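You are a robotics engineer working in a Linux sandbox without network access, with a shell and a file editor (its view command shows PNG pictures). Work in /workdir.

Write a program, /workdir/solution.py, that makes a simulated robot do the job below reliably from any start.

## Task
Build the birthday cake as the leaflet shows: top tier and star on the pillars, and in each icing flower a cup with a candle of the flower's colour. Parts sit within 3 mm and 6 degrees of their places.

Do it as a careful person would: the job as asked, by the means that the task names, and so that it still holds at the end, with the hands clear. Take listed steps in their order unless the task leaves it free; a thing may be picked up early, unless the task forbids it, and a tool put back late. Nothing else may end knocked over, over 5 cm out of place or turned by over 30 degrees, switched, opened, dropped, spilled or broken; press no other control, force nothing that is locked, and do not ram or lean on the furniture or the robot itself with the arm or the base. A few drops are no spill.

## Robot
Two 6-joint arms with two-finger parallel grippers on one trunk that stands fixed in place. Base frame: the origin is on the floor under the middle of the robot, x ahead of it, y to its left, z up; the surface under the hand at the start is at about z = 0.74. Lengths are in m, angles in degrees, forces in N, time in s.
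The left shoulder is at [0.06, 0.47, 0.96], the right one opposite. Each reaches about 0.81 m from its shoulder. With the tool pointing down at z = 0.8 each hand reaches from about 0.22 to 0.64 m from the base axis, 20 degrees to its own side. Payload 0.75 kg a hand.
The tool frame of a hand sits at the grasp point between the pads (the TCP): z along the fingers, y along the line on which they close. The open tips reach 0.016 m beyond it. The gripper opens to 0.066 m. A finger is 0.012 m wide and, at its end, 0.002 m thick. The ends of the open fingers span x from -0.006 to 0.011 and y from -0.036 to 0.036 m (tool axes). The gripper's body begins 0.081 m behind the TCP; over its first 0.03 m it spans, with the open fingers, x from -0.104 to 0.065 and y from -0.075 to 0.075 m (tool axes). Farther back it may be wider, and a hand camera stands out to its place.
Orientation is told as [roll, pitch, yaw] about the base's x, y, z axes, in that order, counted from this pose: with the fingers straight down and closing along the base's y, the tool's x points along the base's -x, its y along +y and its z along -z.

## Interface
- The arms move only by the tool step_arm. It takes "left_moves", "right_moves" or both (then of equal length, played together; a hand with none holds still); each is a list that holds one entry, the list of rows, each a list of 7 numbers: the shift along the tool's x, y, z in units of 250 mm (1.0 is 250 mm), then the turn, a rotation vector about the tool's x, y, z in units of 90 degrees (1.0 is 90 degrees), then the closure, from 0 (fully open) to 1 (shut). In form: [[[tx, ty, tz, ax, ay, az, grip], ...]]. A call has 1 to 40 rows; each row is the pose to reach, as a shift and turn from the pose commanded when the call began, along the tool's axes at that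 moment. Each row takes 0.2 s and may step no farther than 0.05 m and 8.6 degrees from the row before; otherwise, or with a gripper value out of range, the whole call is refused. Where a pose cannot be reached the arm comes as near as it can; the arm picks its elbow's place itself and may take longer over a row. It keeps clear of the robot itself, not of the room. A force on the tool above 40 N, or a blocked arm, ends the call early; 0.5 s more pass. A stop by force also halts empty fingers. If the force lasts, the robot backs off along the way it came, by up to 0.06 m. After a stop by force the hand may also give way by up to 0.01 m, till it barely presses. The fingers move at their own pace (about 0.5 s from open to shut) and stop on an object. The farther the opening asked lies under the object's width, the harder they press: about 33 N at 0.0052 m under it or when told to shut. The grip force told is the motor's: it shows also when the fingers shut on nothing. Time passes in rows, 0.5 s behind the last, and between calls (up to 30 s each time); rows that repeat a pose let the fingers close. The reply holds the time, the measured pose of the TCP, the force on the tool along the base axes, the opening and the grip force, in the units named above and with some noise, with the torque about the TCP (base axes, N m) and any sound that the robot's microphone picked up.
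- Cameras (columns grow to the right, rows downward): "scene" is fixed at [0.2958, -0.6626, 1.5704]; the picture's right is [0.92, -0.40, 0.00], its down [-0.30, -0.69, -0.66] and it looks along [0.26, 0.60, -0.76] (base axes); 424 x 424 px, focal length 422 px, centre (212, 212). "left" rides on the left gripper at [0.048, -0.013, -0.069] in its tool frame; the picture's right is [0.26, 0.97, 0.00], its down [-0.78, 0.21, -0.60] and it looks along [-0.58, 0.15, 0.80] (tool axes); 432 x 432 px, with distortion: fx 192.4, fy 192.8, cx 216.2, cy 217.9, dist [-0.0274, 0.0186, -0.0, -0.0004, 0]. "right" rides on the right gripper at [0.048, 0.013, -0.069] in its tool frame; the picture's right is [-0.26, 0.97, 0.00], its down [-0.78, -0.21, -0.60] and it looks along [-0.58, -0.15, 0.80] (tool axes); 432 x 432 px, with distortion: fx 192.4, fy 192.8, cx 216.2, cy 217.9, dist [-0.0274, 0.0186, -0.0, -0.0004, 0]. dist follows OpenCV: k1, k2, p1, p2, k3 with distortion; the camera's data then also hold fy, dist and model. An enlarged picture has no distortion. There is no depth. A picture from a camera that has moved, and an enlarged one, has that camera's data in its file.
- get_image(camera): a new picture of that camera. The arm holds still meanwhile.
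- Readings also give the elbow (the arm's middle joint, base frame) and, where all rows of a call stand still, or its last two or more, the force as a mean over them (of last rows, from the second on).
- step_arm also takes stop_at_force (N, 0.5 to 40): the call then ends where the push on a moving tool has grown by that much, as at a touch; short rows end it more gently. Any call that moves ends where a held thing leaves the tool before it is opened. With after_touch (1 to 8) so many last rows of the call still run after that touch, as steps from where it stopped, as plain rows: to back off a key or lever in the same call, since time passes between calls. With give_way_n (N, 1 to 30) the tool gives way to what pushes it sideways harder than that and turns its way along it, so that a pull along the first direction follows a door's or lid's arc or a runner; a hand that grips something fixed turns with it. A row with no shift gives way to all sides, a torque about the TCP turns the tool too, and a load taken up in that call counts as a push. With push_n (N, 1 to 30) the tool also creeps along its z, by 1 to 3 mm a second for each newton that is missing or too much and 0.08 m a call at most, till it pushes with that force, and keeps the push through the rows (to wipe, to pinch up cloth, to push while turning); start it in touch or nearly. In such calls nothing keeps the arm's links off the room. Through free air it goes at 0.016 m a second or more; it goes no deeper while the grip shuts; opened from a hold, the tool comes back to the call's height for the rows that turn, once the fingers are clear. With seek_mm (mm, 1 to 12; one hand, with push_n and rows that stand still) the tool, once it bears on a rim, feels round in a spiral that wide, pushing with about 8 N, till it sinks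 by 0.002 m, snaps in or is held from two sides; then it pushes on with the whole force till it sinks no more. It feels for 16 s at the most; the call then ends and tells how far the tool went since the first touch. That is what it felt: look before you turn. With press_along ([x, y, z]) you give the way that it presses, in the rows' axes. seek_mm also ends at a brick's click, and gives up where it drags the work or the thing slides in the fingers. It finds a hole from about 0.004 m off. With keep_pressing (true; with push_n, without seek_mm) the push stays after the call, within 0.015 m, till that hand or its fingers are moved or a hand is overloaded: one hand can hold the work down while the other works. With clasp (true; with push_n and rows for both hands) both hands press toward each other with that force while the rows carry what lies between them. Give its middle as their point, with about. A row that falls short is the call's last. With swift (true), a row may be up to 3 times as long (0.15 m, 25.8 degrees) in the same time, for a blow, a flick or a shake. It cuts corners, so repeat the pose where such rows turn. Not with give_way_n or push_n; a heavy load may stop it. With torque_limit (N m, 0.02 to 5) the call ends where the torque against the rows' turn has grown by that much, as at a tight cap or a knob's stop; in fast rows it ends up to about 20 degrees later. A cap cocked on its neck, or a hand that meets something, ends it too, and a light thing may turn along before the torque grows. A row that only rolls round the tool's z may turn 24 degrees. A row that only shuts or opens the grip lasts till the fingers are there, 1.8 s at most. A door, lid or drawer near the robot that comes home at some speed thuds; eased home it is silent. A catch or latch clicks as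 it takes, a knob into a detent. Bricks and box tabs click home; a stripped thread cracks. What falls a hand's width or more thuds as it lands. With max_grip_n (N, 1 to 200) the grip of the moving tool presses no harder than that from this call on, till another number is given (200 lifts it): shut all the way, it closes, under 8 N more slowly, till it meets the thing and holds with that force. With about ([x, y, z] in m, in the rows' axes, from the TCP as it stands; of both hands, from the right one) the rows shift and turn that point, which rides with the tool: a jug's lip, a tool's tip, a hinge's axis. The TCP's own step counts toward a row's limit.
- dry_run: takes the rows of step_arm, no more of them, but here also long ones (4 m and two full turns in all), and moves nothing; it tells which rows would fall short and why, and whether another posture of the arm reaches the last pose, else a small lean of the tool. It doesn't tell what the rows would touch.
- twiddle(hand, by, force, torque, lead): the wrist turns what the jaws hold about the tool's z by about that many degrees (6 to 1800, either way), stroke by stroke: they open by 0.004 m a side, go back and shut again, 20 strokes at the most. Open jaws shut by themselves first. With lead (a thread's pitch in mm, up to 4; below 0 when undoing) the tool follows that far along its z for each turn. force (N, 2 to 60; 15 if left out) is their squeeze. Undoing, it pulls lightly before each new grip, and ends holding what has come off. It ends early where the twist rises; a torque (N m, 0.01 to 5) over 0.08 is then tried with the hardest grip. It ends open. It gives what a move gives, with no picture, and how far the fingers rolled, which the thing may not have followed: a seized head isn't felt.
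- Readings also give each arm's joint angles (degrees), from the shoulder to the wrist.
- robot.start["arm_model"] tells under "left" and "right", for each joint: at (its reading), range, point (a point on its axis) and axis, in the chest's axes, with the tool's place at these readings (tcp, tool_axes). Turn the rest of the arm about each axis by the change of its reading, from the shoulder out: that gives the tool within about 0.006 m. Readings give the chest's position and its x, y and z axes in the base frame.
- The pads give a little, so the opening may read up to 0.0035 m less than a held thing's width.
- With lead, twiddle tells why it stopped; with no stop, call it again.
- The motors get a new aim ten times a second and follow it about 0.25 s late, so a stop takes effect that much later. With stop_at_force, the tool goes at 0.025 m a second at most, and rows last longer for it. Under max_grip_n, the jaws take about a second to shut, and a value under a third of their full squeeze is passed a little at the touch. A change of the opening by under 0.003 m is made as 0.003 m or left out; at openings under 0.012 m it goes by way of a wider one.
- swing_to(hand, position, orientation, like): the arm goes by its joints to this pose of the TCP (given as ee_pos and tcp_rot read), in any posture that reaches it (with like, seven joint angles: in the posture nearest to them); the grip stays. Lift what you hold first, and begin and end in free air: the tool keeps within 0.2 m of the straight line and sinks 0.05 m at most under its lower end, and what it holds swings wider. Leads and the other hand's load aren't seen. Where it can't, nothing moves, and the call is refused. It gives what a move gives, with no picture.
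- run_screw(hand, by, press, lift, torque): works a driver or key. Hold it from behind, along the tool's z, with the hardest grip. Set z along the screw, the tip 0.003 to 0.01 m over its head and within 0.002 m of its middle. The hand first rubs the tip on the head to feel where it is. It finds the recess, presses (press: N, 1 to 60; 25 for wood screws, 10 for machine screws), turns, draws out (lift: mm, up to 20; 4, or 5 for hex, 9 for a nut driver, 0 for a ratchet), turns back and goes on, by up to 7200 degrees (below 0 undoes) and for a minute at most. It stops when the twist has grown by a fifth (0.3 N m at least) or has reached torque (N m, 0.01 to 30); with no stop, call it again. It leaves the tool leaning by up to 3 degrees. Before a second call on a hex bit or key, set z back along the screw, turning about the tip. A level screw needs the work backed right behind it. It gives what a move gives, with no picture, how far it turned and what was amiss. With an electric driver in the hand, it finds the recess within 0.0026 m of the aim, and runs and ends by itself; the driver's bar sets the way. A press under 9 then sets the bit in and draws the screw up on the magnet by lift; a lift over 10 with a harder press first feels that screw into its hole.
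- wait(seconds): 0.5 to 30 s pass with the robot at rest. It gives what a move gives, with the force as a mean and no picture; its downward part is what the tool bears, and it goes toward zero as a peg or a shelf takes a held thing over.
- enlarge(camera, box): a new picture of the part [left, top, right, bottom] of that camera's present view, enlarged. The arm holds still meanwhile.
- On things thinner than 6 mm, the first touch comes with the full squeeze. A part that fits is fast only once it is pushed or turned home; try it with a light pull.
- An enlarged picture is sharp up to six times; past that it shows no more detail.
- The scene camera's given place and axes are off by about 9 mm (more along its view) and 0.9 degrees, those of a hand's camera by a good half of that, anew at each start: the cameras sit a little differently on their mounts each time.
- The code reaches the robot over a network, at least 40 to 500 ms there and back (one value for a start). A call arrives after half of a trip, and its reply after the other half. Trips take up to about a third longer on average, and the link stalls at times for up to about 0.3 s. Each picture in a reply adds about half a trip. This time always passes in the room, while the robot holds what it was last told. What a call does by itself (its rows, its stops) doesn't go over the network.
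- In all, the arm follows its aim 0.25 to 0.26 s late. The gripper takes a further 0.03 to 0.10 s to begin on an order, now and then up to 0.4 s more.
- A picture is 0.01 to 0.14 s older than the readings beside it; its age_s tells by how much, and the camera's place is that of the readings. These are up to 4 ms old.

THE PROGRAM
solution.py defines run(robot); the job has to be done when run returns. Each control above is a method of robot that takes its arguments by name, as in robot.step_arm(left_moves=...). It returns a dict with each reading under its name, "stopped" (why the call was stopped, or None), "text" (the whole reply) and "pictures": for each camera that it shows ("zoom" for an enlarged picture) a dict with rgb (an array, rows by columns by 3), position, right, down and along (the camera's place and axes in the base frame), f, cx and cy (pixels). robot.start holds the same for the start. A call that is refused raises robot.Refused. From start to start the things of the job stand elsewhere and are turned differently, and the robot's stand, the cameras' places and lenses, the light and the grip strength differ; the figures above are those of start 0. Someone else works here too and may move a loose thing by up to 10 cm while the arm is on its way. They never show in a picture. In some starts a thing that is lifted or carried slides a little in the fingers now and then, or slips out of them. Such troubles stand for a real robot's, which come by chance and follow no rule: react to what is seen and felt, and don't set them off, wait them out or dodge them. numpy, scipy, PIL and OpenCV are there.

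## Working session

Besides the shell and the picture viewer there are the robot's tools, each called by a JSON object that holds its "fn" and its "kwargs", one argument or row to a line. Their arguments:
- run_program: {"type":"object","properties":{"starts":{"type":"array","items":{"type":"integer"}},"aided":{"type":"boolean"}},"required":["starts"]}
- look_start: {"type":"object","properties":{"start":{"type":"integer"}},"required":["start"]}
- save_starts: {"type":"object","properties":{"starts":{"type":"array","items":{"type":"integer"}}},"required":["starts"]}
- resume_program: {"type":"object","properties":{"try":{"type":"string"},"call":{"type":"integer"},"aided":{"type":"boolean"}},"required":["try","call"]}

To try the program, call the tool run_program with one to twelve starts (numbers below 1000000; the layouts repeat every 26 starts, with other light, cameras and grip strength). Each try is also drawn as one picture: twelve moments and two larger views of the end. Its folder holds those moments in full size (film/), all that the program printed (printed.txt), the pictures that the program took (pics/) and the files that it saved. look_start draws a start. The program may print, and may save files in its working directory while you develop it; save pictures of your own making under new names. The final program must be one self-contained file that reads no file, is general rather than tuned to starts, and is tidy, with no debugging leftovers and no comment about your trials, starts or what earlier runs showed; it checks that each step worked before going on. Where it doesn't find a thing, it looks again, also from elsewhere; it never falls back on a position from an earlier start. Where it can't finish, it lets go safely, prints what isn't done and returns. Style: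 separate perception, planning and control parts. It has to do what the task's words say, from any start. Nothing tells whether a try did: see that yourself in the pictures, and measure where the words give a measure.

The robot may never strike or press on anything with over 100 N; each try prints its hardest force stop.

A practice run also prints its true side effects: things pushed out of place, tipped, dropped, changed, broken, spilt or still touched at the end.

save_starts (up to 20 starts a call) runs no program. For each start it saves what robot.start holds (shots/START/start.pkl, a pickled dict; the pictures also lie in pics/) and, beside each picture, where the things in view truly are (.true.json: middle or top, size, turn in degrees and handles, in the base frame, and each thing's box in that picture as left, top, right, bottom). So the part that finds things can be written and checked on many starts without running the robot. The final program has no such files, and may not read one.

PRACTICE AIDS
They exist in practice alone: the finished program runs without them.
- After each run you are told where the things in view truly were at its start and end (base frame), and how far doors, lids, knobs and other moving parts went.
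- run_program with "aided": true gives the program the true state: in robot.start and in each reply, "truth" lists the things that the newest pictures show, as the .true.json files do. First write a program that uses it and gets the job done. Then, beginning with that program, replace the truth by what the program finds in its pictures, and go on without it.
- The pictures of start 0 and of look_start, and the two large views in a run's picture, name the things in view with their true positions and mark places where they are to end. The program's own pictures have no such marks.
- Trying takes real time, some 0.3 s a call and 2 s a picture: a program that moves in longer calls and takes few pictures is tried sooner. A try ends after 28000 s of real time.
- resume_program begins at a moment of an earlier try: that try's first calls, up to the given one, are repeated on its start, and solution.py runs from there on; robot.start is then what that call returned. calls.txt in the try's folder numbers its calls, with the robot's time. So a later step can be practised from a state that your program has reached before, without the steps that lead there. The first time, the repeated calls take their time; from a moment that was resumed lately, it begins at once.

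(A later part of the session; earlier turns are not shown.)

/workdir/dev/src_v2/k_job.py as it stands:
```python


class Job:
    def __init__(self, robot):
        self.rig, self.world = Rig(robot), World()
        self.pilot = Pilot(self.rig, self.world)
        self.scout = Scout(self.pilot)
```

```bash
cd /workdir; cat src/g_moves.py
```

```text
# ======================================================================================
# Planning: how a part is taken and put, and how the cake is brought within reach
# ======================================================================================

def awkwardness(q):
    """A cost for postures in which the arm is hard to control."""
    return (np.maximum(0, 50 - q[..., 2] / DEG) ** 2 / 400 + np.maximum(0, 35 - q[..., 4] / DEG) ** 2 / 300
            + np.maximum(0, np.abs(q[..., 3]) / DEG - 80) / 60
            + np.maximum(0, np.abs(q[..., 5]) / DEG - 155) / 20)


class Stations:
    """Short paths of tool poses along which an arm might work, with their costs.

    Each pose of a path has its own obstacles. A cost is a lower bound until the room along
    its path is checked; slack is taken off the safety margins.
    """

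    def __init__(self, arm, paths, scenes, opening, slack=0.0):
        self.arm, self.paths, self.scenes, self.opening, self.slack = arm, paths, scenes, opening, slack
        self.q = np.full(paths.shape[:-2] + (6,), np.nan)
        downward = paths[..., 0, 2, 2] < 0.1
        self.q[downward] = arm.kinematics.joints(paths[downward])
        cost = awkwardness(self.q).mean(-1) + length(np.diff(self.q, axis=-2)).sum(-1)
        self.cost, self.checked = np.where(np.isnan(cost), np.inf, cost), np.zeros(cost.shape, bool)

    @classmethod
    def from_above(cls, arm, tools, obstacles, opening, rise, slack=0.0):
        paths = shift(np.outer([0, rise / 2, rise], Z)) @ tools[..., None, :, :]
        return cls(arm, paths, [obstacles] * 3, opening, slack)

    def check(self, merit, count=40):
        """Checks the room at the unchecked stations of least finite merit."""
        merit = np.where(self.checked, np.inf, merit).ravel()
        which = np.argsort(merit)[:min(count, np.isfinite(merit).sum())]
        self.checked.flat[which] = True
        q, least = self.q.reshape(self.cost.size, -1, 6)[which], np.full(len(which), 5 * MM)
        for level, stride in [(0, 11), (0, 1)] + [(level, 3) for level in range(1, q.shape[1])]:
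            left = least >= -self.slack
            if left.any():
                spare = room(self.arm, q[left, level], self.scenes[level], self.opening, 5 * MM, stride)
                least[left] = np.minimum(least[left], spare)
        self.cost.flat[which] += np.where(least < -self.slack, np.inf, (1 - least / (5 * MM)) ** 2)

    def best(self, limit=np.inf, extra=0.0):
        """Index of the cheapest station with room, or None if it costs more than a limit."""
        while (merit := self.cost + extra).min() < limit:
            index = np.unravel_index(merit.argmin(), merit.shape)
            if self.checked[index]:
                return index
            self.check(np.where(merit < limit, merit, np.inf))
        return None

    def assortment(self, limit):
        """The indices of the cheapest station with room in every third row, as far as it is under a limit."""
        rows = np.arange(0, len(self.cost), 3)
        wanted = np.isin(np.arange(len(self.cost)), rows)[:, None] & (self.cost < limit)
        self.check(np.where(wanted, self.cost, np.inf), wanted.sum())
        return [(row, self.cost[row].argmin()) for row in rows if self.cost[row].min() < limit]


def cheapest(first, second, limit, symmetry=0):
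    """The pair of stations in one row that costs least, under a limit: its cost and indices, or None.

    With a symmetry, only columns that lie an equal part of a whole turn apart go together.
    """
    def mates(costs):
        if not symmetry:
            return costs.min(1, keepdims=True)
        return np.tile(costs.reshape(len(costs), symmetry, -1).min(1), symmetry)

    while (total := first.cost + mates(second.cost)).min() < limit:
        one = np.unravel_index(total.argmin(), total.shape)
        alone = np.full(total.shape, np.inf)
        alone[one] = 0
        other = np.unravel_index((second.cost + mates(alone)).argmin(), second.cost.shape)
        if first.checked[one] and second.checked[other]:
            return total[one], one, other
        for own, partner in ((first, second), (second, first)):
            merit = own.cost + mates(partner.cost)
            if not own.checked.flat[merit.argmin()]:
                own.check(np.where(merit < limit, merit, np.inf))
    return None


class Transfer:
    """How an arm takes a part (a grip, and the tool in the part's frame) and where it goes.

    It goes to a place on the cake, or is passed on at the goal by a sequel of the other arm.
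    With neither, it is laid at the goal to be taken anew.
    """

    def __init__(self, arm, part, grip, grasp, goal=None, place=None, cost=0.0, sequel=None):
        self.arm, self.part, self.grip, self.grasp = arm, part, grip, grasp
        self.goal, self.place, self.cost, self.sequel = goal, place, cost, sequel


class Push:
    """One straight push on the cake's foil with shut fingers: the tool at the touch, and the way."""

    def __init__(self, arm, tool, way):
        self.arm, self.tool, self.way = arm, tool, way


def steepest(poses, grasps):
    """For each row of grasps and each pose of a part, the tool pose that is most upright."""
    columns = np.einsum("pi,rsi->rps", poses[:, 2, :3], grasps[..., :3, 2]).argmin(-1)
    return poses @ np.take_along_axis(grasps, columns[..., None, None], 1)


def on_its_rest(part):
    """A part's pose, lifted onto the surface under it where it was measured a little too low."""
    sunk = np.array([TABLE_Z, BOARD_TOP, CAKE_TOP]) - apply(part.pose, part.shape.corners)[:, 2].min()
    return shift(Z * sunk[sunk < 3 * MM].max(initial=0.0)) @ part.pose


def laying_poses(world, part):
    """Poses in which a part may be laid on a free spot of a board, or of the table between the arms."""
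    kind = part.kind
    x, y = combinations([-0.05, 0.0, 0.05], [-0.09, -0.045, 0.0, 0.045, 0.09])
    spots = [apply(board.pose, np.c_[x, y, 0 * x]) for board in world.named("board")]
    x, y = combinations(np.arange(0.26, 0.43, 0.04), np.arange(-0.12, 0.13, 0.04))
    on_table = np.c_[x, y, 0 * x + TABLE_Z]
    spots.append(on_table[clearance(world.named("board", "cake", "leaflet"), on_table, 0.1) > kind.shape.radius + 0.015])
    spots, others = np.vstack(spots), [thing for thing in world.loose if thing is not part]
    spots = spots[clearance(others, spots + 0.01 * Z, 0.1) > kind.shape.radius + 0.015]
    lying = shift(-apply(kind.stances[0], kind.shape.centre) * [1, 1, 0]) @ kind.stances[0]
    return (shift(spots)[:, None] @ turn(Z, np.arange(0, 360, 20) * DEG) @ lying).reshape(-1, 4, 4)


GRAZE = shift(2 * MM * Z)                 # the fingertips may graze the surface that a part rests on
HANDOVER_GAP = 0.035                      # a hand comes and goes this far along its fingers
FINGERTIP = np.array([PAD_X, 0, 16 * MM])
PUSH_GAP, PUSH_RISE = 0.01, 0.03          # the fingers come down and go up this far from the foil
WITHIN_REACH = np.array([0.41, -0.02])    # where the cake's flowers are easiest for the two arms


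class Planner:
    """Chooses the next move for the world as it stands."""

    def __init__(self, arms, world, limit, slack=0.0):
        self.arms, self.world, self.limit, self.slack = arms, world, limit, slack
        self.taking, self.putting = functools.cache(self.taking), functools.cache(self.putting)

    def next_move(self, places):
        """A transfer or a push that helps to fill one of the places, or None."""
        parts = sorted(self.world.parts_for(places[0]), key=lambda part: -self.nearness(part))
        if move := self.direct(places, parts) or first_answer(self.handover(places, part) for part in parts):
            return move
        for arm in sorted(self.arms, key=lambda arm: length(arm.kinematics.shoulder - parts[0].centre)):
            for grip, row in self.wishes(arm, places):
                if move := first_answer(self.relay(part, arm, grip, row) for part in parts):
                    return move
        return self.push(WITHIN_REACH, 0.06) or self.clear_cake()

    # ---- Transfers

    def taking(self, arm, part, grip):
        tools = on_its_rest(part) @ grip.grasps
        stations = Stations.from_above(
            arm, GRAZE @ tools, self.world.around([part]), grip.opening, part.kind.rise, self.slack)
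        for failed in self.world.failures:
            off = difference(tools.reshape(-1, 4, 4), failed)
            alike = (length(off[:, :3]) < 8 * MM) & (length(off[:, 3:]) < 20 * DEG)
            stations.cost += 0.8 * alike.reshape(tools.shape[:2])
        stations.cost += grip.cost
        return stations

    def putting(self, arm, place, grip):
        return Stations.from_above(arm, self.world.cake.pose @ place.local @ grip.grasps, self.world.around(),
                                   grip.opening, place.kind.rise, self.slack - 1.5 * MM)

    def nearness(self, part):
        """A bonus for a part that lies in the way of the cake."""
        here = self.world.cake.pose[:2, 3]
        return 0.8 * (length(part.centre[:2] - np.linspace(here, WITHIN_REACH, 5)).min() < FOIL_RADIUS + 0.06)

    def direct(self, places, parts):
        """The best transfer of one of the parts to one of the places; far pillars come first."""
        best, bound = None, np.inf
        for arm, part, place in itertools.product(self.arms, parts, places):
            goal = self.world.cake.pose @ place.local
            bias = -self.nearness(part) - 25 * (place.name == "pillar") * length(goal[:3, 3] - arm.kinematics.shoulder)
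            for grip in part.kind.grips:
                taking = self.taking(arm, part, grip)
                limit = min(self.limit, bound - bias)
                found = taking.cost.min() < limit and cheapest(
                    taking, self.putting(arm, place, grip), limit, part.kind.symmetry)
                if found:
                    cost, one, other = found
                    turned = goal @ turn(Z, grip.sides[other[1]] - grip.sides[one[1]])
                    best, bound = Transfer(arm, part, grip, grip.grasps[one], turned, place, cost), cost + bias
        return best

    def handover(self, places, part):
        """A good way to pass a part through the air to an arm that can put it in, or None."""
        kind, offers = part.kind, []
        for (giver, taker), wanted in itertools.product(itertools.permutations(self.arms), kind.grips):
            costs = np.full(len(wanted.grasps), np.inf)
            for putting in (self.putting(taker, place, wanted) for place in places):
                for index in putting.assortment(self.limit):
                    costs[index[0]] = min(costs[index[0]], putting.cost[index] + wanted.cost)
            grasps, costs = wanted.grasps[np.isfinite(costs), ::3], costs[np.isfinite(costs), None]
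            for grip in kind.other_grips if len(costs) else ():
                taking = self.taking(giver, part, grip)
                for index in taking.assortment(self.limit - costs.min()):
                    given = grip.grasps[index]
                    spare = hand_room(grasps, hand_things(given, grip.opening), wanted.opening, 6 * MM, 3)
                    total = taking.cost[index] + costs + np.where(spare > 2 * MM, (1 - spare / (6 * MM)) ** 2, np.inf)
                    best = np.unravel_index(total.argmin(), total.shape)
                    offers.append(Transfer(giver, part, grip, given, cost=total[best],
                                           sequel=Transfer(taker, part, wanted, grasps[best])))
        offers = sorted((offer for offer in offers if offer.cost < self.limit), key=lambda offer: offer.cost)
        return first_answer(self.meeting(offer) for offer in offers[:12])

    def meeting(self, giving):
        """The transfer with a goal in the air at which both arms are at ease and have room, or None."""
        taking, obstacles = giving.sequel, self.world.around([giving.part])
        x, y, z, heading, tilt, spin = combinations(
            (0.34, 0.42, 0.5), (-0.06, 0.0, 0.06), (0.96, 1.03), np.arange(-150, 151, 25) * DEG,
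            np.arange(25, 86, 15) * DEG, np.arange(0, 360, 20) * DEG)
        poses = shift(np.c_[x, y, z]) @ tool_attitude(heading, tilt, spin) @ inverse(giving.grasp)
        ways = poses[:, None, None], shift(np.outer([0, -HANDOVER_GAP], Z))
        give, take = (Stations(own.arm, ways[0] @ own.grasp @ ways[1], [obstacles] * 2, own.grip.opening, -4 * MM)
                      for own in (giving, taking))
        for stations in (give, take):
            stations.cost += (1 + stations.paths[..., 0, 2, 2]) ** 2 / 2
        for _ in range(8):
            if not (found := cheapest(give, take, self.limit)):
                return None
            index = found[1]
            giver = arm_things(giving.arm, give.q[index][0], giving.grip.width)
            if room(taking.arm, take.q[index], giver, taking.grip.opening).min() > 1.5 * MM:
                giving.goal = poses[index[0]]
                return giving
            give.cost[index] = np.inf
        return None

    def wishes(self, arm, places):
        """Grips, each with a row of its grasps, by which an arm could put in a part that it finds laid down."""
        kind = places[0].kind
        for place, grip in itertools.product(places, kind.grips[::-1]):
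            lean = lean_of(TOOL_DOWN @ steepest(kind.stances[0][None], grip.grasps))
            extra = np.where(lean < 47 * DEG, 0.5 * lean, np.inf)
            if index := self.putting(arm, place, grip).best(self.limit / 2, extra):
                yield grip, index[0]

    def relay(self, part, taker=None, wanted=None, row=None):
        """The best way to lay a part elsewhere: for an arm to take it by a wanted grip, if one is given."""
        kind, obstacles, best, limit = part.kind, self.world.around([part]), None, self.limit + 1.5
        grips = [(arm, grip) for arm in self.arms for grip in kind.grips + kind.other_grips
                 if self.taking(arm, part, grip).best(self.limit)]
        if not grips:
            return None
        poses = laying_poses(self.world, part)
        if taker:
            tools = steepest(poses, wanted.grasps[[row]])[0]
            afterwards = Stations.from_above(taker, GRAZE @ tools, obstacles, wanted.opening, kind.rise, self.slack)
            givers = np.min([length(poses[:, :3, 3] - arm.kinematics.shoulder) for arm, _ in grips], axis=0)
            afterwards.check(afterwards.cost + np.maximum(0, givers - 0.6) * 10, 200)
            costs = np.where(afterwards.checked, afterwards.cost, np.inf)
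        else:
            costs = np.where(poses[:, 2, 3] > BOARD_TOP - 2 * MM, 0.0, np.inf)
        poses, costs = poses[costs < self.limit / 2], costs[costs < self.limit / 2]
        for arm, grip in grips if len(poses) else ():
            tools = steepest(poses, grip.grasps)
            laying = Stations.from_above(arm, GRAZE @ GRAZE @ tools, obstacles, grip.opening, kind.rise)
            laying.cost += costs
            if found := cheapest(self.taking(arm, part, grip), laying, limit):
                limit, one, other = found
                goal = tools[other] @ inverse(grip.grasps[one])
                best = Transfer(arm, part, grip, grip.grasps[one], goal, None, limit)
        return best

    def onward(self, arm, places, planned=None):
        """The best way on for a held part: to one of the places, with little turning of the hand."""
        part, offers = arm.load, []
        for place in places:
            seat, symmetry = self.world.seat(place), part.kind.symmetry
            turns = SIDES[::len(SIDES) // symmetry] if symmetry else SIDES
            first = 0 if symmetry else yaw_of(part.pose if planned is None else planned) - yaw_of(seat)
            goals = seat @ turn(Z, first + turns)
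            stations = Stations.from_above(arm, goals @ inverse(arm.hold), self.world.around(),
                                           arm.grip.opening, part.kind.rise, self.slack)
            away = np.nan_to_num(travel_time(stations.q[:, -1], arm.q))
            if index := stations.best(self.limit, 4 * np.minimum(away, 0.1) + 0.3 * away):
                offers.append(Transfer(arm, part, arm.grip, None, goals[index], place, stations.cost[index]))
        return min(offers, key=lambda offer: offer.cost, default=None)

    def setting_down(self, arm):
        """The best way to lay a held part down anywhere, from as low as the hand can go."""
        part = arm.load
        grasps = turn(Z, SIDES[::18] if part.name == "star" else SIDES) @ inverse(arm.hold)
        tools = steepest(laying_poses(self.world, part), grasps[None])[0]
        for drop in (0.002, 0.01, 0.025):
            stations = Stations.from_above(arm, shift(drop * Z) @ tools, self.world.around(),
                                           arm.grip.opening, part.kind.rise, self.slack)
            if index := stations.best(self.limit):
                goal = shift((drop - 0.002) * Z) @ tools[index] @ arm.hold
                return Transfer(arm, part, arm.grip, None, goal, None, stations.cost[index])
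        return None

    def clear_cake(self):
        """A transfer that takes a part out of the cake's way, or None."""
        return first_answer(self.relay(part) for part in self.world.loose
                     if self.nearness(part) and part.centre[2] < BOARD_TOP and not part.was_laid)

    # ---- Pushes

    def push(self, target, longest):
        """The push that brings the cake nearest to a point, or None."""
        here, others = self.world.cake.pose[:3, 3] * [1, 1, 0], self.world.fixtures + self.world.loose
        distances = np.arange(0, longest + MM, 0.01)
        ways = apply(turn(Z, np.arange(0, 360, 10) * DEG), np.outer(distances, X))
        spare = clearance(others, (here + ways)[:, :, None] + circle(FOIL_RADIUS, (TABLE_Z + 6 * MM) * Z)).min(2)
        free = np.minimum.accumulate(spare >= np.minimum(spare[:, :1] - 0.5 * MM, 4 * MM + 0.1 * distances), 1)
        gains = free * (length(target[:2] - here[:2]) - length(target[:2] - (here + ways)[..., :2]))
        for heading in np.argsort(-gains.max(1))[:(gains.max(1) > 4 * MM).sum()]:
            way = ways[heading, gains[heading].argmax()]
            offers = [(stations.cost[index], Push(stations.arm, stations.paths[index][0], way))
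                      for stations in (self.pushing(arm, way) for arm in self.arms)
                      if (index := stations.best(self.limit))]
            if offers:
                return min(offers, key=lambda offer: offer[0])[1]
        return None

    def pushing(self, arm, way):
        """Stations at which the shut fingertips push the cake's foil along a way."""
        cake, ahead = self.world.cake.pose, unit(way)
        veer, tilt, spin = combinations(
            np.arange(-75, 76, 15) * DEG, np.arange(25, 61, 5) * DEG, np.arange(4) * 90 * DEG)
        touch = cake[:3, 3] * [1, 1, 0] - ahead * (FOIL_RADIUS + 2 * MM) + (TABLE_Z + 6 * MM) * Z
        tools = shift(touch) @ tool_attitude(bearing(way) + veer, tilt, spin) @ shift(-FINGERTIP)
        back, up, none = -PUSH_GAP * ahead, PUSH_RISE * Z, np.zeros(3)
        offsets, scenes = [], []
        for moved, aside in ((none, none), (way / 2, none), (way, none), (none, back), (none, back + up), (way, back + up)):
            offsets.append(moved + aside)
            scenes.append([Thing("icing", ICING, thing.pose) if thing.name == "cake" and not aside.any() else thing
                           for thing in self.world.around(cake=shift(moved) @ cake)])
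        stations = Stations(arm, shift(np.array(offsets)) @ tools[:, None], scenes, 1 * MM)
        stations.cost = np.nan_to_num(awkwardness(stations.q).max(-1), nan=np.inf, posinf=np.inf) + 0.2 * veer ** 2
        return stations


def easiest(arms, world, question):
    """The first answer to a question from planners that put up with more and more."""
    for limit, slack in ((2.2, 0.0), (3.5, 1.5 * MM), (7.0, 3.5 * MM)):
        if answer := question(Planner(arms, world, limit, slack)):
            return answer
    raise Trouble("no move was found that has room")
```

```bash
cd /workdir; cat src/h_control.py src/j_handling.py
```

```text
# ======================================================================================
# Control: the arms with their soft, sticking joints, and their cameras
# ======================================================================================

class Lost(Trouble):
    """A part is not where it was, in the fingers or on the table."""

    def __init__(self, part, message):
        super().__init__(f"a {part.name} {message}")
        self.part = part


class Arm:
    """What is known of one arm: its readings, what it was last told, and what it holds."""

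    def __init__(self, hand, readings):
        self.hand, self.kinematics = hand, Kinematics(hand)
        self.home = np.array([-10 if hand == "left" else 10, -15, 92, 0, 88, 0]) * DEG
        self.q, self.closure, self.squeeze = None, 0.0, 200
        self.load, self.hold = None, None    # a held part, and its pose in the tool frame
        self.grip = None                     # how it is held
        self.camera_offsets = []             # of the camera's told place from the readings
        self.lens = readings["pictures"][hand]
        self.update(readings)
        self.guess_command()

    def update(self, readings):
        told = Rotation.from_euler("xyz", readings[f"{self.hand}_tcp_rot"], degrees=True).as_matrix()
        tool = make_pose(told, readings[f"{self.hand}_ee_pos"]) @ TOOL_DOWN
        self.q = self.kinematics.read(readings[f"{self.hand}_joint angles"], tool)
        self.opening = readings[f"{self.hand}_opening"]

    def guess_command(self):
        """After a stop the command is not known exactly; the next journey sets it anew."""
        self.command = self.kinematics.nominal(self.q - self.kinematics.friction(self.q).mean(0))
        self.sure, self.band_errors = False, np.zeros((2, 6))

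    @property
    def tool(self):
        return self.kinematics.tool(self.q)

    @property
    def eye(self):
        return apply(self.tool, self.kinematics.eye()[:3, 3])

    @property
    def aim(self):
        return self.kinematics.nominal_joints(self.command)

    def postures(self, tools):
        """Joint readings for tool poses, even a little outside the working ranges."""
        q = self.kinematics.nominal_joints(inverse(self.kinematics.base()) @ np.array(tools))
        if np.isnan(q).any():
            raise Trouble(f"the {self.hand} arm cannot reach so far")
        return q - self.kinematics.errors[:6]

    def band(self, q):
        return [edge + error for edge, error in zip(self.kinematics.friction(q), self.band_errors)]

    def learn_band(self, moved):
        """A joint that has just moved rests at the trailing edge of its friction band."""
        off, (low, high) = self.q - self.aim, self.band(self.q)
        trailing = [(moved > 0.08 * DEG) & (2 * off < low + high), (moved < -0.08 * DEG) & (2 * off > low + high)]
        trust = np.where([off < low, off > high], 0.8, 0.4 * np.array(trailing))
        self.band_errors = np.clip(self.band_errors + trust * (off - [low, high]), -1.5 * DEG, 1.5 * DEG)
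        if np.abs(moved).max() > 8 * DEG:
            self.band_errors *= 0.3

    def aims_for(self, postures):
        """Aims that draw the joints through the postures in spite of weight and friction."""
        postures = np.vstack([self.q, postures])
        low, high = self.band(postures)
        shares = [np.clip((self.q - self.aim - low[0]) / (high[0] - low[0]), 0, 1)]
        for step in np.diff(postures, axis=0):
            shares.append(np.clip(shares[-1] - step / (0.1 * DEG), 0, 1))
        return (postures - low - np.array(shares) * (high - low))[1:]

    def command_for(self, point, goal):
        """The command, shifted but not turned, that brings a point of the tool towards a goal."""
        probes = np.vstack([np.zeros(3), np.eye(3) * MM])
        aims = self.kinematics.nominal_joints(shift(probes) @ self.command)
        places = apply(self.kinematics.tool(self.q + np.vstack([np.zeros(6), np.eye(6) * 1e-4])), point)
        by_shift, by_joint = (aims[1:] - aims[0]).T / MM, (places[1:] - places[0]).T / 1e-4
        off, (low, high), step = self.q - aims[0], self.band(self.q), np.zeros(3)
        for _ in range(30):
            pulled = off - by_shift @ step
            moved = np.clip(pulled, np.minimum(low, off), np.maximum(high, off)) - pulled
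            step += 0.6 * (goal - places[0] - by_joint @ moved)
        if not np.isfinite(step).all():
            raise Trouble(f"the {self.hand} arm is at the end of its reach")
        return shift(step) @ self.command

    def true_camera(self, told):
        """The true pose of the camera for the pose that a picture is told with."""
        return self.kinematics.tool(self.joints_at(told)) @ self.kinematics.eye()

    def joints_at(self, told):
        offset = np.median(self.camera_offsets, axis=0)
        return self.kinematics.nominal_joints(shift(-offset) @ told @ inverse(self.kinematics.mount))


def told_pose(picture):
    axes = np.array([picture["right"], picture["down"], picture["along"]]).T
    return make_pose(Rotation.from_matrix(axes).as_matrix(), picture["position"])


class Rig:
    """Moves the arms and takes their pictures."""

    def __init__(self, robot):
        self.robot = robot
        self.arms = [Arm(hand, robot.start) for hand in HANDS]
        self.moves = 0

    def other(self, arm):
        return self.arms[arm is self.arms[0]]

    def call(self, name, **arguments):
        try:
            reply = getattr(self.robot, name)(**arguments)
        except self.robot.Refused as refusal:
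            raise Trouble(f"{name} was refused: {refusal}") from None
        if "left_ee_pos" in reply:
            self.moves += 1
            for arm in self.arms:
                arm.update(reply)
                if arm.load:
                    arm.load.pose = arm.tool @ arm.hold
        return reply

    def play(self, commands, **options):
        """Sends rows of commanded poses, given for one arm or, equally many, for both."""
        for first in range(0, len(next(iter(commands.values()))), 40):
            moves, before = {}, {arm: arm.q for arm in commands}
            for arm, poses in commands.items():
                poses = np.array(poses[first:first + 40])
                steps = difference(inverse(arm.command) @ poses, np.eye(4)) / np.repeat([0.25, np.pi / 2], 3)
                moves[f"{arm.hand}_moves"] = [np.c_[steps, [arm.closure] * len(steps)].tolist()]
            reply = self.call("step_arm", **moves, **options)
            for arm, poses in commands.items():
                arm.command = poses[first:first + 40][-1]
                arm.learn_band(arm.q - before[arm])
                if reply["stopped"]:
                    arm.guess_command()
            for arm in self.arms:
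                if arm.load and not arm.grip.is_met_at(arm.opening, 0.3):
                    part, arm.load = arm.load, None
                    raise Lost(part, "slipped out of the fingers")
            if reply["stopped"]:
                raise Trouble(f"the arm was stopped: {reply['stopped']}")

    def rows(self, arm, postures, pace):
        """Commanded poses that lead through the postures at a pace (metres a row)."""
        aims = np.vstack([arm.aim, arm.aims_for(postures)])
        aims = np.vstack([np.linspace(a, b, 4, endpoint=False) for a, b in zip(aims, aims[1:])] + [aims[-1]])
        poses = arm.kinematics.nominal(aims)
        steps = difference(poses[1:], poses[:-1])
        effort = np.max([length(steps[:, :3]) / pace, length(steps[:, 3:]) / (8 * DEG),
                         np.abs(np.diff(aims, axis=0)).max(1) / (12 * DEG)], axis=0)
        effort = np.r_[0, np.cumsum(effort + 1e-9)]
        at = np.linspace(0, effort[-1], int(effort[-1]) + 2)[1:]
        return list(arm.kinematics.nominal(np.stack([np.interp(at, effort, a) for a in aims.T], -1)))

    def travel(self, arm, waypoints):
        """Goes through free air, evenly by the joints from each posture to the next."""
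        self.resume(arm)
        for goal in waypoints:
            self.play({arm: self.rows(arm, np.linspace(arm.q, goal, 12)[1:], 0.045)})

    def resume(self, arm):
        """Makes the command known again by naming a pose where the arm stands."""
        if not arm.sure:
            aim = arm.q - arm.kinematics.friction(arm.q).mean(0)
            pose = arm.kinematics.nominal(aim)
            angles = Rotation.from_matrix((pose @ TOOL_DOWN)[:3, :3]).as_euler("xyz", degrees=True)
            self.call("swing_to", hand=arm.hand, position=pose[:3, 3].tolist(), orientation=angles.tolist(),
                      like=np.insert(np.degrees(aim * arm.kinematics.signs), 2, 0).tolist())
            arm.command, arm.sure = pose, True

    def line(self, arm, goal, pace=0.012):
        """Moves the tool straight to a pose."""
        start = arm.tool
        way = difference(goal, start)
        shares = np.linspace(0, 1, int(length(way[:3]) / 0.004) + 3)[1:]
        self.play({arm: self.rows(arm, arm.postures([nudged(start, way * s) for s in shares]), pace)})

    def lift(self, arm, height, pace=0.012):
        self.line(arm, shift(height * Z) @ arm.tool, pace)

    def creep(self, arm, point, goal):
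        """One fine step that brings a point of the tool towards a goal; returns where it is then."""
        way = arm.command_for(point, goal)[:3, 3] - arm.command[:3, 3]
        count = int(length(way) / 0.006) + 1
        self.play({arm: [shift(way * (n + 1) / count) @ arm.command for n in range(count)]})
        return apply(arm.tool, point)

    def feed(self, arm, point, goal, stride, ahead=-Z, lag_limit=4 * MM):
        """Feeds a point of the tool ahead to a goal, steering sideways; returns the way that is left.

        The joints never turn back. A tool that falls behind is bearing on something, and ends it.
        """
        left, lag = (goal - apply(arm.tool, point)) @ ahead, 0.0
        for _ in range(40):
            if left < 0.6 * MM or lag > lag_limit:
                break
            step, before = min(left, np.clip(left / 2, 2 * MM, stride)), left
            here = self.creep(arm, point, goal - (left - step) * ahead)
            left = (goal - here) @ ahead
            lag = max(0.0, lag + step - 1.3 * (before - left))
            LOG('   down', (here - goal) / MM, lag / MM)
        return left

    def lower(self, arm, point, goal):
        """Comes down on a tool pose from above; returns the height that is left."""
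        height = (arm.tool - goal)[2, 3]
        for sunk in (0.007, 0.014):
            self.line(arm, shift((height - sunk) * Z) @ goal)
        return self.feed(arm, point, apply(goal, point), 0.01)

    def centre(self, arm, point, goal, tolerance):
        """Steers a point of the tool over a goal, sinking as little as it can."""
        for _ in range(6):
            here = apply(arm.tool, point)
            if length((here - goal)[:2]) < tolerance or here[2] < goal[2] + 1 * MM:
                break
            here = self.creep(arm, point, np.r_[goal[:2], here[2] - 0.4 * MM])
            LOG('   centre', (here - goal) / MM)
        return length((apply(arm.tool, point) - goal)[:2])

    def open(self, arm, opening):
        arm.load, arm.closure = None, float(np.clip(1 - opening / FULL_OPENING, 0, 1))
        self.play({arm: [arm.command] * 2})

    def shut(self, arm, squeeze=200):
        options = {"max_grip_n": squeeze} if squeeze != arm.squeeze else {}
        arm.closure, arm.squeeze = 1.0, squeeze
        self.play({arm: [arm.command] * 2}, **options)

    def picture(self, arm, target=None, radius=0.0):
        """A view from an arm's camera: the whole of it, or enlarged round a ball."""
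        if target is None:
            picture = self.call("get_image", camera=arm.hand)["pictures"][arm.hand]
        else:
            whole = View(arm.lens, arm.tool @ arm.kinematics.eye())
            pixels = whole.project(target + radius * np.vstack([whole.pose[:3, :2].T, -whole.pose[:3, :2].T]))
            half = np.clip(np.ptp(pixels, axis=0).max() / 2, 36, whole.size.min() / 2)
            middle = np.clip(pixels.mean(0), half, whole.size - half)
            box = np.rint(np.r_[middle - half, middle + half]).astype(int).tolist()
            picture = self.call("enlarge", camera=arm.hand, box=box)["pictures"]["zoom"]
        told = told_pose(picture)
        arm.camera_offsets.append(told[:3, 3] - (arm.kinematics.nominal(arm.q) @ arm.kinematics.mount)[:3, 3])
        hands = [thing for a in self.arms for thing in arm_things(a, a.q, a.opening)]
        view = View(picture, arm.true_camera(told), (arm.hand, self.moves), hands)
        view.told = told
        return view


# ======================================================================================
# The job: handling the parts and the cake
# ======================================================================================

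class Handler:
    """Takes the parts, puts them in or lays them down, and pushes the cake."""

    def __init__(self, scout):
        self.scout, self.pilot, self.rig, self.world = scout, scout.pilot, scout.rig, scout.world

    def take(self, transfer):
        rig, arm, part, grip = self.rig, transfer.arm, transfer.part, transfer.grip
        self.pilot.make_way(arm, part.centre)
        rig.open(arm, grip.opening)
        self.pilot.hover(arm, on_its_rest(part) @ transfer.grasp, part.kind.rise)
        self.scout.confirm(arm, part)
        goal = part.pose @ transfer.grasp
        left = rig.lower(arm, PADS, goal)
        if left < 4 * MM:
            rig.shut(arm, part.kind.squeeze)
        LOG('gripped', part.name, difference(arm.tool, goal), arm.opening)
        if left >= 4 * MM or not grip.is_met_at(arm.opening):
            self.world.failures.append(goal)
            self.let_go(arm, grip.opening, part.kind.rise)
            raise Lost(part, "could not be taken")
        self.world.loose.remove(part)
        within_pads = difference(inverse(arm.tool) @ goal, np.eye(4)) * [1, 0, 1, 0, 1, 0]
        arm.load, arm.grip, arm.hold = part, grip, twist(within_pads) @ inverse(transfer.grasp)
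        rig.lift(arm, part.kind.rise, 0.008)

    def let_go(self, arm, opening, rise):
        self.rig.open(arm, opening)
        self.rig.lift(arm, rise)

    def lay(self, transfer):
        """Lays the held part down, and sees where it has come to rest."""
        arm, part = transfer.arm, transfer.part
        tool = shift(1 * MM * Z) @ transfer.goal @ inverse(arm.hold)
        self.pilot.make_way(arm, tool[:3, 3])
        self.pilot.hover(arm, tool, part.kind.rise)
        self.rig.lower(arm, PADS, tool)
        LOG('laid', difference(arm.tool, tool))
        part.pose = shift((transfer.goal - part.pose)[2, 3] * Z) @ part.pose
        part.was_laid, arm.load = True, None
        self.world.loose.append(part)
        self.let_go(arm, arm.grip.opening, part.kind.rise)
        self.scout.confirm(arm, part)

    def put(self, transfer):
        """Puts the held part in its place, and sees that it sits."""
        arm, part, place = transfer.arm, transfer.part, transfer.place
        turned = self.align(transfer)
        if not self.insert(arm, place, turned):
            self.rig.line(arm, shift(part.kind.rise * Z) @ self.world.seat(place) @ turned @ inverse(arm.hold))
            raise Trouble(f"the {place} did not go in")
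        part.pose, place.part = self.world.seat(place) @ turned, part
        self.let_go(arm, arm.grip.opening, part.kind.rise)
        self.scout.check_seat(place)

    def align(self, transfer):
        """Brings the held part over its place, seen by both cameras; returns its turn in the place."""
        arm, part, place, rise = transfer.arm, transfer.part, transfer.place, transfer.part.kind.rise
        for _ in range(3):
            turned = turn(Z, yaw_of(transfer.goal) - yaw_of(self.world.cake.pose))
            self.pilot.hover(arm, transfer.goal @ inverse(arm.hold), rise)
            seat = transfer.goal[:3, 3]
            shown = [part.centre + 0.3 * part.shape.radius * Z] if part.name in ("plate", "tier") else [
                seat + (part.kind.depth + part.shape.corners[:, 2].min()) * Z + height * Z for height in (0.005, 0.015, 0.03)]
            self.pilot.watch(self.rig.other(arm), np.array(shown), 0.5, [arm.eye], (0.17, 0.21, 0.26, 0.32))
            self.scout.measure_held(arm, place)
            planned = self.world.seat(place) @ turned
            transfer = easiest(self.rig.arms, self.world, lambda planner: planner.onward(arm, [place], planned))
            change = difference(shift(rise * Z) @ transfer.goal, part.pose)
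            if length(change[:3]) < 10 * MM and length(change[3:]) < 8 * DEG:
                return turn(Z, yaw_of(transfer.goal) - yaw_of(self.world.cake.pose))
        raise Trouble(f"the {part.name} could not be brought over its place")

    def insert(self, arm, place, turned):
        """Feeds the held part down into its place; returns whether it went in."""
        rig, part, depth = self.rig, arm.load, place.kind.depth

        def over_seat(height):
            return shift(height * Z) @ self.world.seat(place) @ turned

        for gap in (0.013, 0.009):
            rig.line(arm, over_seat(depth + gap) @ inverse(arm.hold))
        self.scout.measure_held(arm, place)
        LOG('aligned', difference(part.pose, over_seat(depth + gap)))
        if lean_of(part.pose) > 4 * DEG:
            return False
        tip = part.shape.corners[:, 2].min() * Z
        point = apply(arm.hold, tip)
        rig.feed(arm, point, apply(over_seat(depth + 4 * MM), tip), 0.003)
        if rig.centre(arm, point, apply(over_seat(depth), tip), 0.5 * MM) > 1.2 * MM:
            return False
        left = rig.feed(arm, point, apply(over_seat(-1 * MM), tip), 0.004) - 1 * MM
        LOG('in', left / MM, difference(part.pose, over_seat(0)))
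        return left < 0.45 * depth

    def push(self, push):
        """Slides the cake by its foil, and sees where it has got to."""
        rig, arm, ahead, cake = self.rig, push.arm, unit(push.way), self.world.cake
        back = shift(-PUSH_GAP * ahead)
        self.pilot.go_home(rig.other(arm))
        rig.shut(arm)
        self.pilot.hover(arm, back @ push.tool, PUSH_RISE)
        if rig.lower(arm, FINGERTIP, back @ push.tool) < 3 * MM:
            left = rig.feed(arm, FINGERTIP, apply(push.tool, FINGERTIP) + push.way, 0.01, ahead, 0.02)
            self.world.move_cake(shift(ahead * max(0.0, length(push.way) - left - 2 * MM)) @ cake.pose)
            rig.line(arm, back @ arm.tool)
        rig.lift(arm, PUSH_RISE)
        rig.open(arm, FULL_OPENING)
        self.scout.locate_cake(arm)
```

```bash
cd /workdir; cat src/i_scout.py src/k_job.py
```

```text
# ======================================================================================
# The job: getting about, and looking for things
# ======================================================================================

class CakeMoved(Trouble):
    """The cake is not where it was."""


class Pilot:
    """Leads the arms through the free room."""

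    def __init__(self, rig, world):
        self.rig, self.world = rig, world

    def obstacles(self, arm):
        return self.world.around() + self.world.unseen + arm_things(self.rig.other(arm))

    def go(self, arm, goal):
        """Goes to a posture; the other arm makes way if it has to."""
        if np.abs(goal - arm.q).max() > 1 * DEG:
            try:
                way = route(arm, goal, self.obstacles(arm))
            except Trouble:
                other = self.rig.other(arm)
                self.rig.travel(other, route(other, other.home, self.obstacles(other)))
                way = route(arm, goal, self.obstacles(arm))
            self.rig.travel(arm, way)

    def go_home(self, arm):
        self.go(arm, arm.home)

    @contextlib.contextmanager
    def keeping_high(self):
        """Keeps the hands above all that may lie on the table unseen."""
        low_things = Thing("low things", LOW_THINGS, np.eye(4))
        for arm in self.rig.arms:
            if room(arm, arm.q, [low_things]) < 0:
                self.go_home(arm)
        self.world.unseen.append(low_things)
        try:
            yield
        finally:
            self.world.unseen.remove(low_things)

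    def hover(self, arm, tool, height):
        """Goes to a height over a tool pose, ready for fine work."""
        arm.guess_command()
        self.go(arm, arm.postures(shift(height * Z) @ tool))
        self.rig.resume(arm)

    def face(self, arm, target, distances):
        """Brings the camera to look steeply down at a point."""
        q, eyes = viewpoints(arm, target, distances)
        cost = travel_time(q, arm.q) + 2 * np.maximum(0, 0.8 - unit(eyes - target)[:, 2])
        for best in first_with_room(arm, q, cost, self.obstacles(arm)):
            return self.go(arm, q[best])
        raise Trouble(f"the {arm.hand} camera cannot be brought to look there")

    def watch(self, arm, points, steepness, other_eyes=(), distances=(0.15, 0.19, 0.24)):
        """Brings the camera to where points show well, and not as they do from other eyes."""
        scenery = self.world.things() + arm_things(self.rig.other(arm))[:3]
        self.go(arm, best_viewpoint(arm, points, distances, steepness, self.obstacles(arm), scenery, other_eyes))

    def nearest_arm(self, point):
        """The arm on the side of a point; the other one is sent out of its way."""
        arm = min(self.rig.arms, key=lambda arm: length(arm.kinematics.shoulder - point))
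        self.make_way(arm, point)
        return arm

    def make_way(self, arm, point):
        if length(self.rig.other(arm).tool[:3, 3] - point) < 0.35:
            self.go_home(self.rig.other(arm))


SURVEY_DISTANCES = [(0.26, 0.33), (0.21, 0.26), (0.3, 0.38), (0.18, 0.22), (0.24, 0.3), (0.2, 0.34)]


class Scout:
    """Finds the things on the table, and finds them again."""

    def __init__(self, pilot):
        self.pilot, self.rig, self.world = pilot, pilot.rig, pilot.world

    def calibrate(self):
        """Finds the cake, and learns the errors of both arms by looking at it from all sides."""
        pilot, cake, (left, right) = self.pilot, self.world.cake, self.rig.arms
        calibration = Calibration(self.rig.arms)
        for arm in self.rig.arms:
            self.rig.open(arm, FULL_OPENING)
            pilot.go_home(arm)
        self.search_cake(right, calibration)
        self.world.unseen.append(Thing("backdrop", BACKDROP, shift(X * cake.pose[0, 3])))
        for arm, wanted in ((right, 9), (left, 10), (right, 1)):
            got = 0
            for _ in range(3):
                for q in varied_viewpoints(arm, cake.pose[:3, 3], pilot.obstacles(arm), wanted - got):
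                    pilot.go(arm, q)
                    view = self.rig.picture(arm, cake.pose[:3, 3], 0.11)
                    got += self.take_sighting(arm, calibration, view, cake.pose[:3, 3], 0.06)
                if got >= 0.8 * wanted:
                    break
                self.search_cake(arm, calibration)
            else:
                raise Trouble(f"the {arm.hand} arm could not be calibrated")
            LOG('calibrated', arm.hand, got, len(calibration.cakes))
            pilot.go_home(arm)
        self.world.cake_home = cake.pose[:3, 3].copy()

    def search_cake(self, arm, calibration):
        for x, y in ((0.42, -0.1), (0.54, -0.08), (0.45, 0.08), (0.45, -0.28), (0.32, 0.0), (0.62, 0.1)):
            target = np.array([x, y, CAKE_TOP])
            self.pilot.face(arm, target, (0.3, 0.36))
            if self.take_sighting(arm, calibration, self.rig.picture(arm), target, 0.25):
                return
        raise Trouble("the cake was not found")

    def take_sighting(self, arm, calibration, view, around, spread):
        cake = self.world.cake
        match, rough = cake_by_colour([view], around, spread)
        guess = sight_cake(view, facing_like(rough, cake.pose)) if match > 0.35 else None
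        if guess:
            earlier = sum(sighting[0] is arm for sighting in calibration.sightings)
            allowed = max(0.012, 0.05 - 0.01 * earlier)
            moved = cake.pose is None or length(guess.thing.pose[:3, 3] - cake.pose[:3, 3]) > allowed
            calibration.add(arm, view, guess, moved)
            cake.pose = calibration.solve()
        return guess is not None

    def overview(self, middle, spread, distances, count):
        """Views from above of a square of the table."""
        middle, views = np.r_[middle[:2], BOARD_TOP], []
        arm = self.pilot.nearest_arm(middle)
        for q in covering_viewpoints(arm, middle, spread, distances, self.pilot.obstacles(arm), count):
            self.pilot.go(arm, q)
            views.append(self.rig.picture(arm))
        LOG('overview', *views)
        return views

    def survey(self, distances, fallen):
        """Looks over the table on both sides of the cake, and examines what may be a missing part."""
        world, views = self.world, []
        for side in (1, -1):
            views += self.overview(world.cake.pose[:3, 3] + 0.32 * side * Y, 0.24, distances, 5)
        if not world.named("board"):
            world.fixtures += find_fixtures(views, world.cake)
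            LOG('fixtures', *[f.name for f in world.fixtures[2:]])
        if world.named("leaflet"):
            world.unseen = [thing for thing in world.unseen if thing.name != "backdrop"]
        for step in sorted(world.steps, key=lambda step: -step[0].kind.shape.radius):
            if world.missing(step[0]) > 0:
                self.gather(step[0], views, (0.15, -0.75), (0.9, 0.75), fallen)

    def gather(self, place, views, low, high, fallen=False):
        """Examines what looks like a missing part for a place, till none is missing."""
        misses = 0
        for vote, point in candidates(views, self.world, place.name, place.colour, low, high, fallen):
            if self.world.missing(place) <= 0 or misses == 4:
                break
            if clearance(self.world.loose, point) > 2 * MM:
                part = self.examine(place.name, point)
                LOG('examined', place, float(vote), point / MM, part and part.colour, part is not None)
                if part:
                    self.world.loose.append(part)
                misses += part is None

    def examine(self, name, point, spread=0.012):
        """The part that close views from several sides show at a point, or None."""
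        kind, world, views = KINDS[name], self.world, []
        arm = self.pilot.nearest_arm(point)
        for steepness in (0.8, 0.7, 0.55, 0.7):
            try:
                self.pilot.watch(arm, point[None] + 5 * MM * Z, steepness, [view.eye for view in views[-2:]])
            except Trouble:
                return None
            views.append(self.rig.picture(arm, point, kind.shape.radius + spread))
            if len(views) > 1:
                guess = fit_part(name, resting_poses(world, kind, point), views[-3:], world.things(), spread)
                part, middle = guess.thing, apply(guess.thing.pose, kind.middle)
                LOG('  fit', guess)
                if guess.score > 0.68 and length((middle - point)[:2]) < 1.5 * spread:
                    LOG('examine', *views, extra=[part])
                    part.colour = colour_of(part, views) if name == "candle" else None
                    return part if clearance(world.loose, part.centre) > 2 * MM else None
                if guess.score < 0.4:
                    break
                point = middle
        LOG('examine', *views, extra=[part])
        return None

    def locate_cake(self, arm):
        """Finds the cake again, with all that sits on it, after it has been moved."""
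        world, views = self.world, []
        for distances, spread in (((0.2, 0.25), 0.03), ((0.28, 0.34), 0.14), ((0.28, 0.34), 0.2), ((0.2, 0.25), 0.2)):
            expected = world.cake.pose
            self.pilot.watch(arm, apply(expected, FLOWERS), 0.85, [view.eye for view in views[-1:]], distances)
            views.append(self.rig.picture(arm, expected[:3, 3], 0.09 + spread))
            match, rough = cake_by_colour(views[-2:], expected[:3, 3], spread)
            if match > 0.3:
                world.move_cake(facing_like(rough, expected))
                for tolerance in (4 * MM, 1.5 * MM):
                    guess = Guess(world.cake, (4, 4, 0.3), (0.05, 0.05, 4), pivot=world.cake.pose[:3, 3])
                    self.refit([guess], views[-1:], tolerance)
                LOG('cake', float(match), guess, difference(world.cake.pose, expected), views[-1])
                if guess.score > 0.5 and guess.seen > 80:
                    return
                world.move_cake(expected)
        raise Trouble("the cake was not found")

    def refit(self, guesses, views, tolerance):
        """Refines guesses; seated parts that are not among them go along with the cake."""
        world, before = self.world, self.world.cake.pose
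        refine(guesses, views, world.things() + [arm.load for arm in self.rig.arms if arm.load], tolerance)
        for part in set(world.seated()) - {guess.thing for guess in guesses}:
            part.pose = world.cake.pose @ inverse(before) @ part.pose

    def confirm(self, arm, part):
        """Checks that a loose part is still where it was seen, and corrects its pose."""
        view = self.rig.picture(arm, part.centre, part.shape.radius + 8 * MM)
        guess = fit_again(part, [view], self.world.around([part]))
        LOG('confirm', guess, difference(guess.thing.pose, part.pose), view)
        if guess.seen > 20 and guess.score < 0.55:
            raise Lost(part, "is no longer where it was")
        part.pose = guess.thing.pose

    def measure(self, part, place, guess_for):
        """Measures with both cameras a part and the place for it; guess_for sets up the part's guess."""
        world = self.world
        middle = (part.centre + world.seat(place)[:3, 3]) / 2
        views = [self.rig.picture(arm, middle, max(0.055, part.shape.radius + 0.015)) for arm in self.rig.arms]
        guess = guess_for(views)
        bases = [Guess(world.cake, (1, 1, 0.3), (0.05, 0.05, 0.5), pivot=world.cake.pose[:3, 3])]
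        if place.support:
            bases.append(Guess(place.support.part, (1, 1, 0.5), 0.5))
        self.refit([guess] + bases, views, 1.2 * MM)
        LOG('measure', *[x for g in [guess] + bases for x in (g, g.departure())], *views)
        if sum(base.seen for base in bases) > 40 and all(base.score < 0.35 for base in bases):
            raise CakeMoved("the cake is no longer where it was")
        return guess

    def measure_held(self, arm, place):
        part = arm.load

        def guess_for(views):
            part.pose = fit_held(part, arm.tool, views, self.world.things()).thing.pose
            return Guess(part, (2, 0.7, 2), (1.5, 4, 1.5), arm.tool[:3, :3], apply(arm.tool, PADS))

        guess = self.measure(part, place, guess_for)
        LOG('slid', difference(part.pose, arm.tool @ arm.hold))
        if guess.score < 0.4:
            raise Trouble(f"the {part.name} does not show well in the fingers")
        arm.hold = inverse(arm.tool) @ part.pose

    def check_seat(self, place):
        """Sees that a place's part sits as it should; if not, it counts as loose or lost."""
        part, expected = place.part, place.part.pose
        for look in range(3):
            part.pose = expected
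            if look:
                self.surround(apply(expected, part.kind.middle))
            guess = self.measure(part, place, lambda views: Guess(part, 2, 3))
            if guess.score > 0.45 and self.world.is_seated(place):
                return
        place.part = None
        if guess.score < 0.6:
            raise Lost(part, "is not seen in its place")
        self.world.loose.append(part)
        raise Trouble(f"the {place} does not sit right")

    def surround(self, point):
        """Brings both cameras to look at a point from new sides."""
        eyes = [arm.eye for arm in self.rig.arms]
        for arm in self.rig.arms:
            self.pilot.watch(arm, point[None], 0.6, eyes[-2:])
            eyes.append(arm.eye)

    def inspect(self):
        """Looks over the finished cake, and sees that the star and the candles are still in place."""
        world, views = self.world, []
        for _ in range(2):
            self.surround(world.cake.pose[:3, 3] + 0.06 * Z)
            views += [self.rig.picture(arm, world.cake.pose[:3, 3] + 0.05 * Z, 0.1) for arm in self.rig.arms]
        self.refit([Guess(world.cake, (2, 2, 0.3), (0.05, 0.05, 2), pivot=world.cake.pose[:3, 3])], views, 2 * MM)
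        for place in world.places:
            guess = Guess(Part(place.name, place.part.pose), 2, 3)
            refine([guess], views, world.around([place.part]), 2 * MM)
            LOG('inspect', place, guess, difference(guess.thing.pose, world.seat(place))[:3] / MM, float(lean_of(guess.thing.pose) / DEG))
            if place.name in ("star", "candle") and guess.score < 0.4:
                self.check_seat(place)
        LOG('inspected', *views)

    def search(self, part):
        """Looks for a part that was lost: where it was last, round about, and all over the table."""
        world, point = self.world, apply(part.pose, part.kind.middle)
        place = next(place for place in world.places if (place.name, place.colour) == (part.name, part.colour))
        if point[2] < BOARD_TOP + 0.04 and (found := self.examine(part.name, point)):
            world.loose.append(found)
        for spread, distances in ((0.13, (0.18, 0.22)), (0.25, (0.24, 0.3))):
            if world.missing(place) > 0:
                views = self.overview(point, spread, distances, 4)
                self.gather(place, views, point[:2] - 1.3 * spread, point[:2] + 1.3 * spread, True)


class Job:
    """Builds the cake move by move, and gets over setbacks."""

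    STEPS, SETBACKS = 160, 45

    def __init__(self, robot):
        self.rig, self.world = Rig(robot), World()
        self.pilot = Pilot(self.rig, self.world)
        self.scout = Scout(self.pilot)
        self.handler = Handler(self.scout)
        self.setbacks, self.tries_with_load, self.surveys = 0, 0, 0
        self.cake_in_doubt, self.inspected = False, False

    def build(self):
        for _ in range(self.STEPS):
            try:
                if self.setbacks > self.SETBACKS or not self.advance():
                    return
            except Trouble as trouble:
                self.note(trouble)

    def note(self, trouble):
        print(f"Setback: {trouble}.")
        LOG('SETBACK', str(trouble))
        self.setbacks += 1
        self.cake_in_doubt |= isinstance(trouble, CakeMoved)
        if isinstance(trouble, Lost):
            self.world.loose = [part for part in self.world.loose if part is not trouble.part]
            self.world.lost.append(trouble.part)

    def advance(self):
        """Does the next thing that is due; returns False if there is none."""
        world, places = self.world, self.world.open_places()
        holder = next((arm for arm in self.rig.arms if arm.load), None)
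        if world.cake_home is None:
            with self.pilot.keeping_high():
                self.scout.calibrate()
        elif self.cake_in_doubt:
            self.follow_cake(holder)
        elif holder:
            self.carry_out(self.way_on(holder, places))
        elif world.lost:
            with self.pilot.keeping_high():
                self.scout.search(world.lost.pop())
        elif places and not world.parts_for(places[0]):
            if self.surveys == len(SURVEY_DISTANCES):
                return False
            self.surveys += 1
            with self.pilot.keeping_high():
                self.scout.survey(SURVEY_DISTANCES[self.surveys - 1], fallen=self.surveys > 1)
            CHECKPOINT('surveyed')
        elif places:
            self.carry_out(self.plan(lambda planner: planner.next_move(places)))
        elif length(world.cake.pose[:3, 3] - world.cake_home) > 0.02:
            self.carry_out(self.plan(lambda planner: planner.push(world.cake_home, 0.09)))
        elif not self.inspected:
            self.scout.inspect()
            self.inspected = True
        else:
            return False
        return True

    def plan(self, question):
        return easiest(self.rig.arms, self.world, question)

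    def way_on(self, arm, places):
        """What to do with a part that is still in the hand: try its place again, or lay it down."""
        places = [place for place in places if (place.name, place.colour) == (arm.load.name, arm.load.colour)]
        self.tries_with_load += 1
        if self.tries_with_load < 3:
            with contextlib.suppress(Trouble):
                return self.plan(lambda planner: planner.onward(arm, places))
        return self.plan(lambda planner: planner.setting_down(arm))

    def carry_out(self, move):
        CHECKPOINT('move')
        if isinstance(move, Push):
            LOG('PUSH', move.arm.hand, move.way / MM)
            return self.handler.push(move)
        LOG('TRANSFER', move.arm.hand, move.part.name, move.part.centre / MM, move.place, move.goal[:3, 3] / MM, float(move.cost), (move.part.kind.grips + move.part.kind.other_grips).index(move.grip))
        if not move.arm.load:
            self.tries_with_load = 0
            self.handler.take(move)
        if move.place:
            self.handler.put(move)
        else:
            self.handler.lay(move)

    def follow_cake(self, holder):
        """Finds a cake that someone else has moved; it may stay where they put it."""
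        world, before = self.world, self.world.cake.pose[:3, 3].copy()
        self.cake_in_doubt = False
        if holder:
            self.pilot.go_home(holder)
        self.scout.locate_cake(self.rig.other(holder) if holder else self.pilot.nearest_arm(before))
        if length(world.cake.pose[:3, 3] - before) > 0.02:
            world.cake_home = world.cake.pose[:3, 3].copy()

    def finish(self):
        """Lays down what is still held, takes the hands clear, and tells what is not done."""
        for arm in self.rig.arms:
            with contextlib.suppress(Trouble):
                if arm.load:
                    self.handler.lay(self.plan(lambda planner: planner.setting_down(arm)))
            with contextlib.suppress(Trouble):
                self.pilot.go_home(arm)
        undone = [str(place) for place in self.world.places if not place.part]
        print(f"Not done: {', '.join(undone)}." if undone else "The cake is built.")


def run(robot):
    job = Job(robot)
    job.build()
    job.finish()
```

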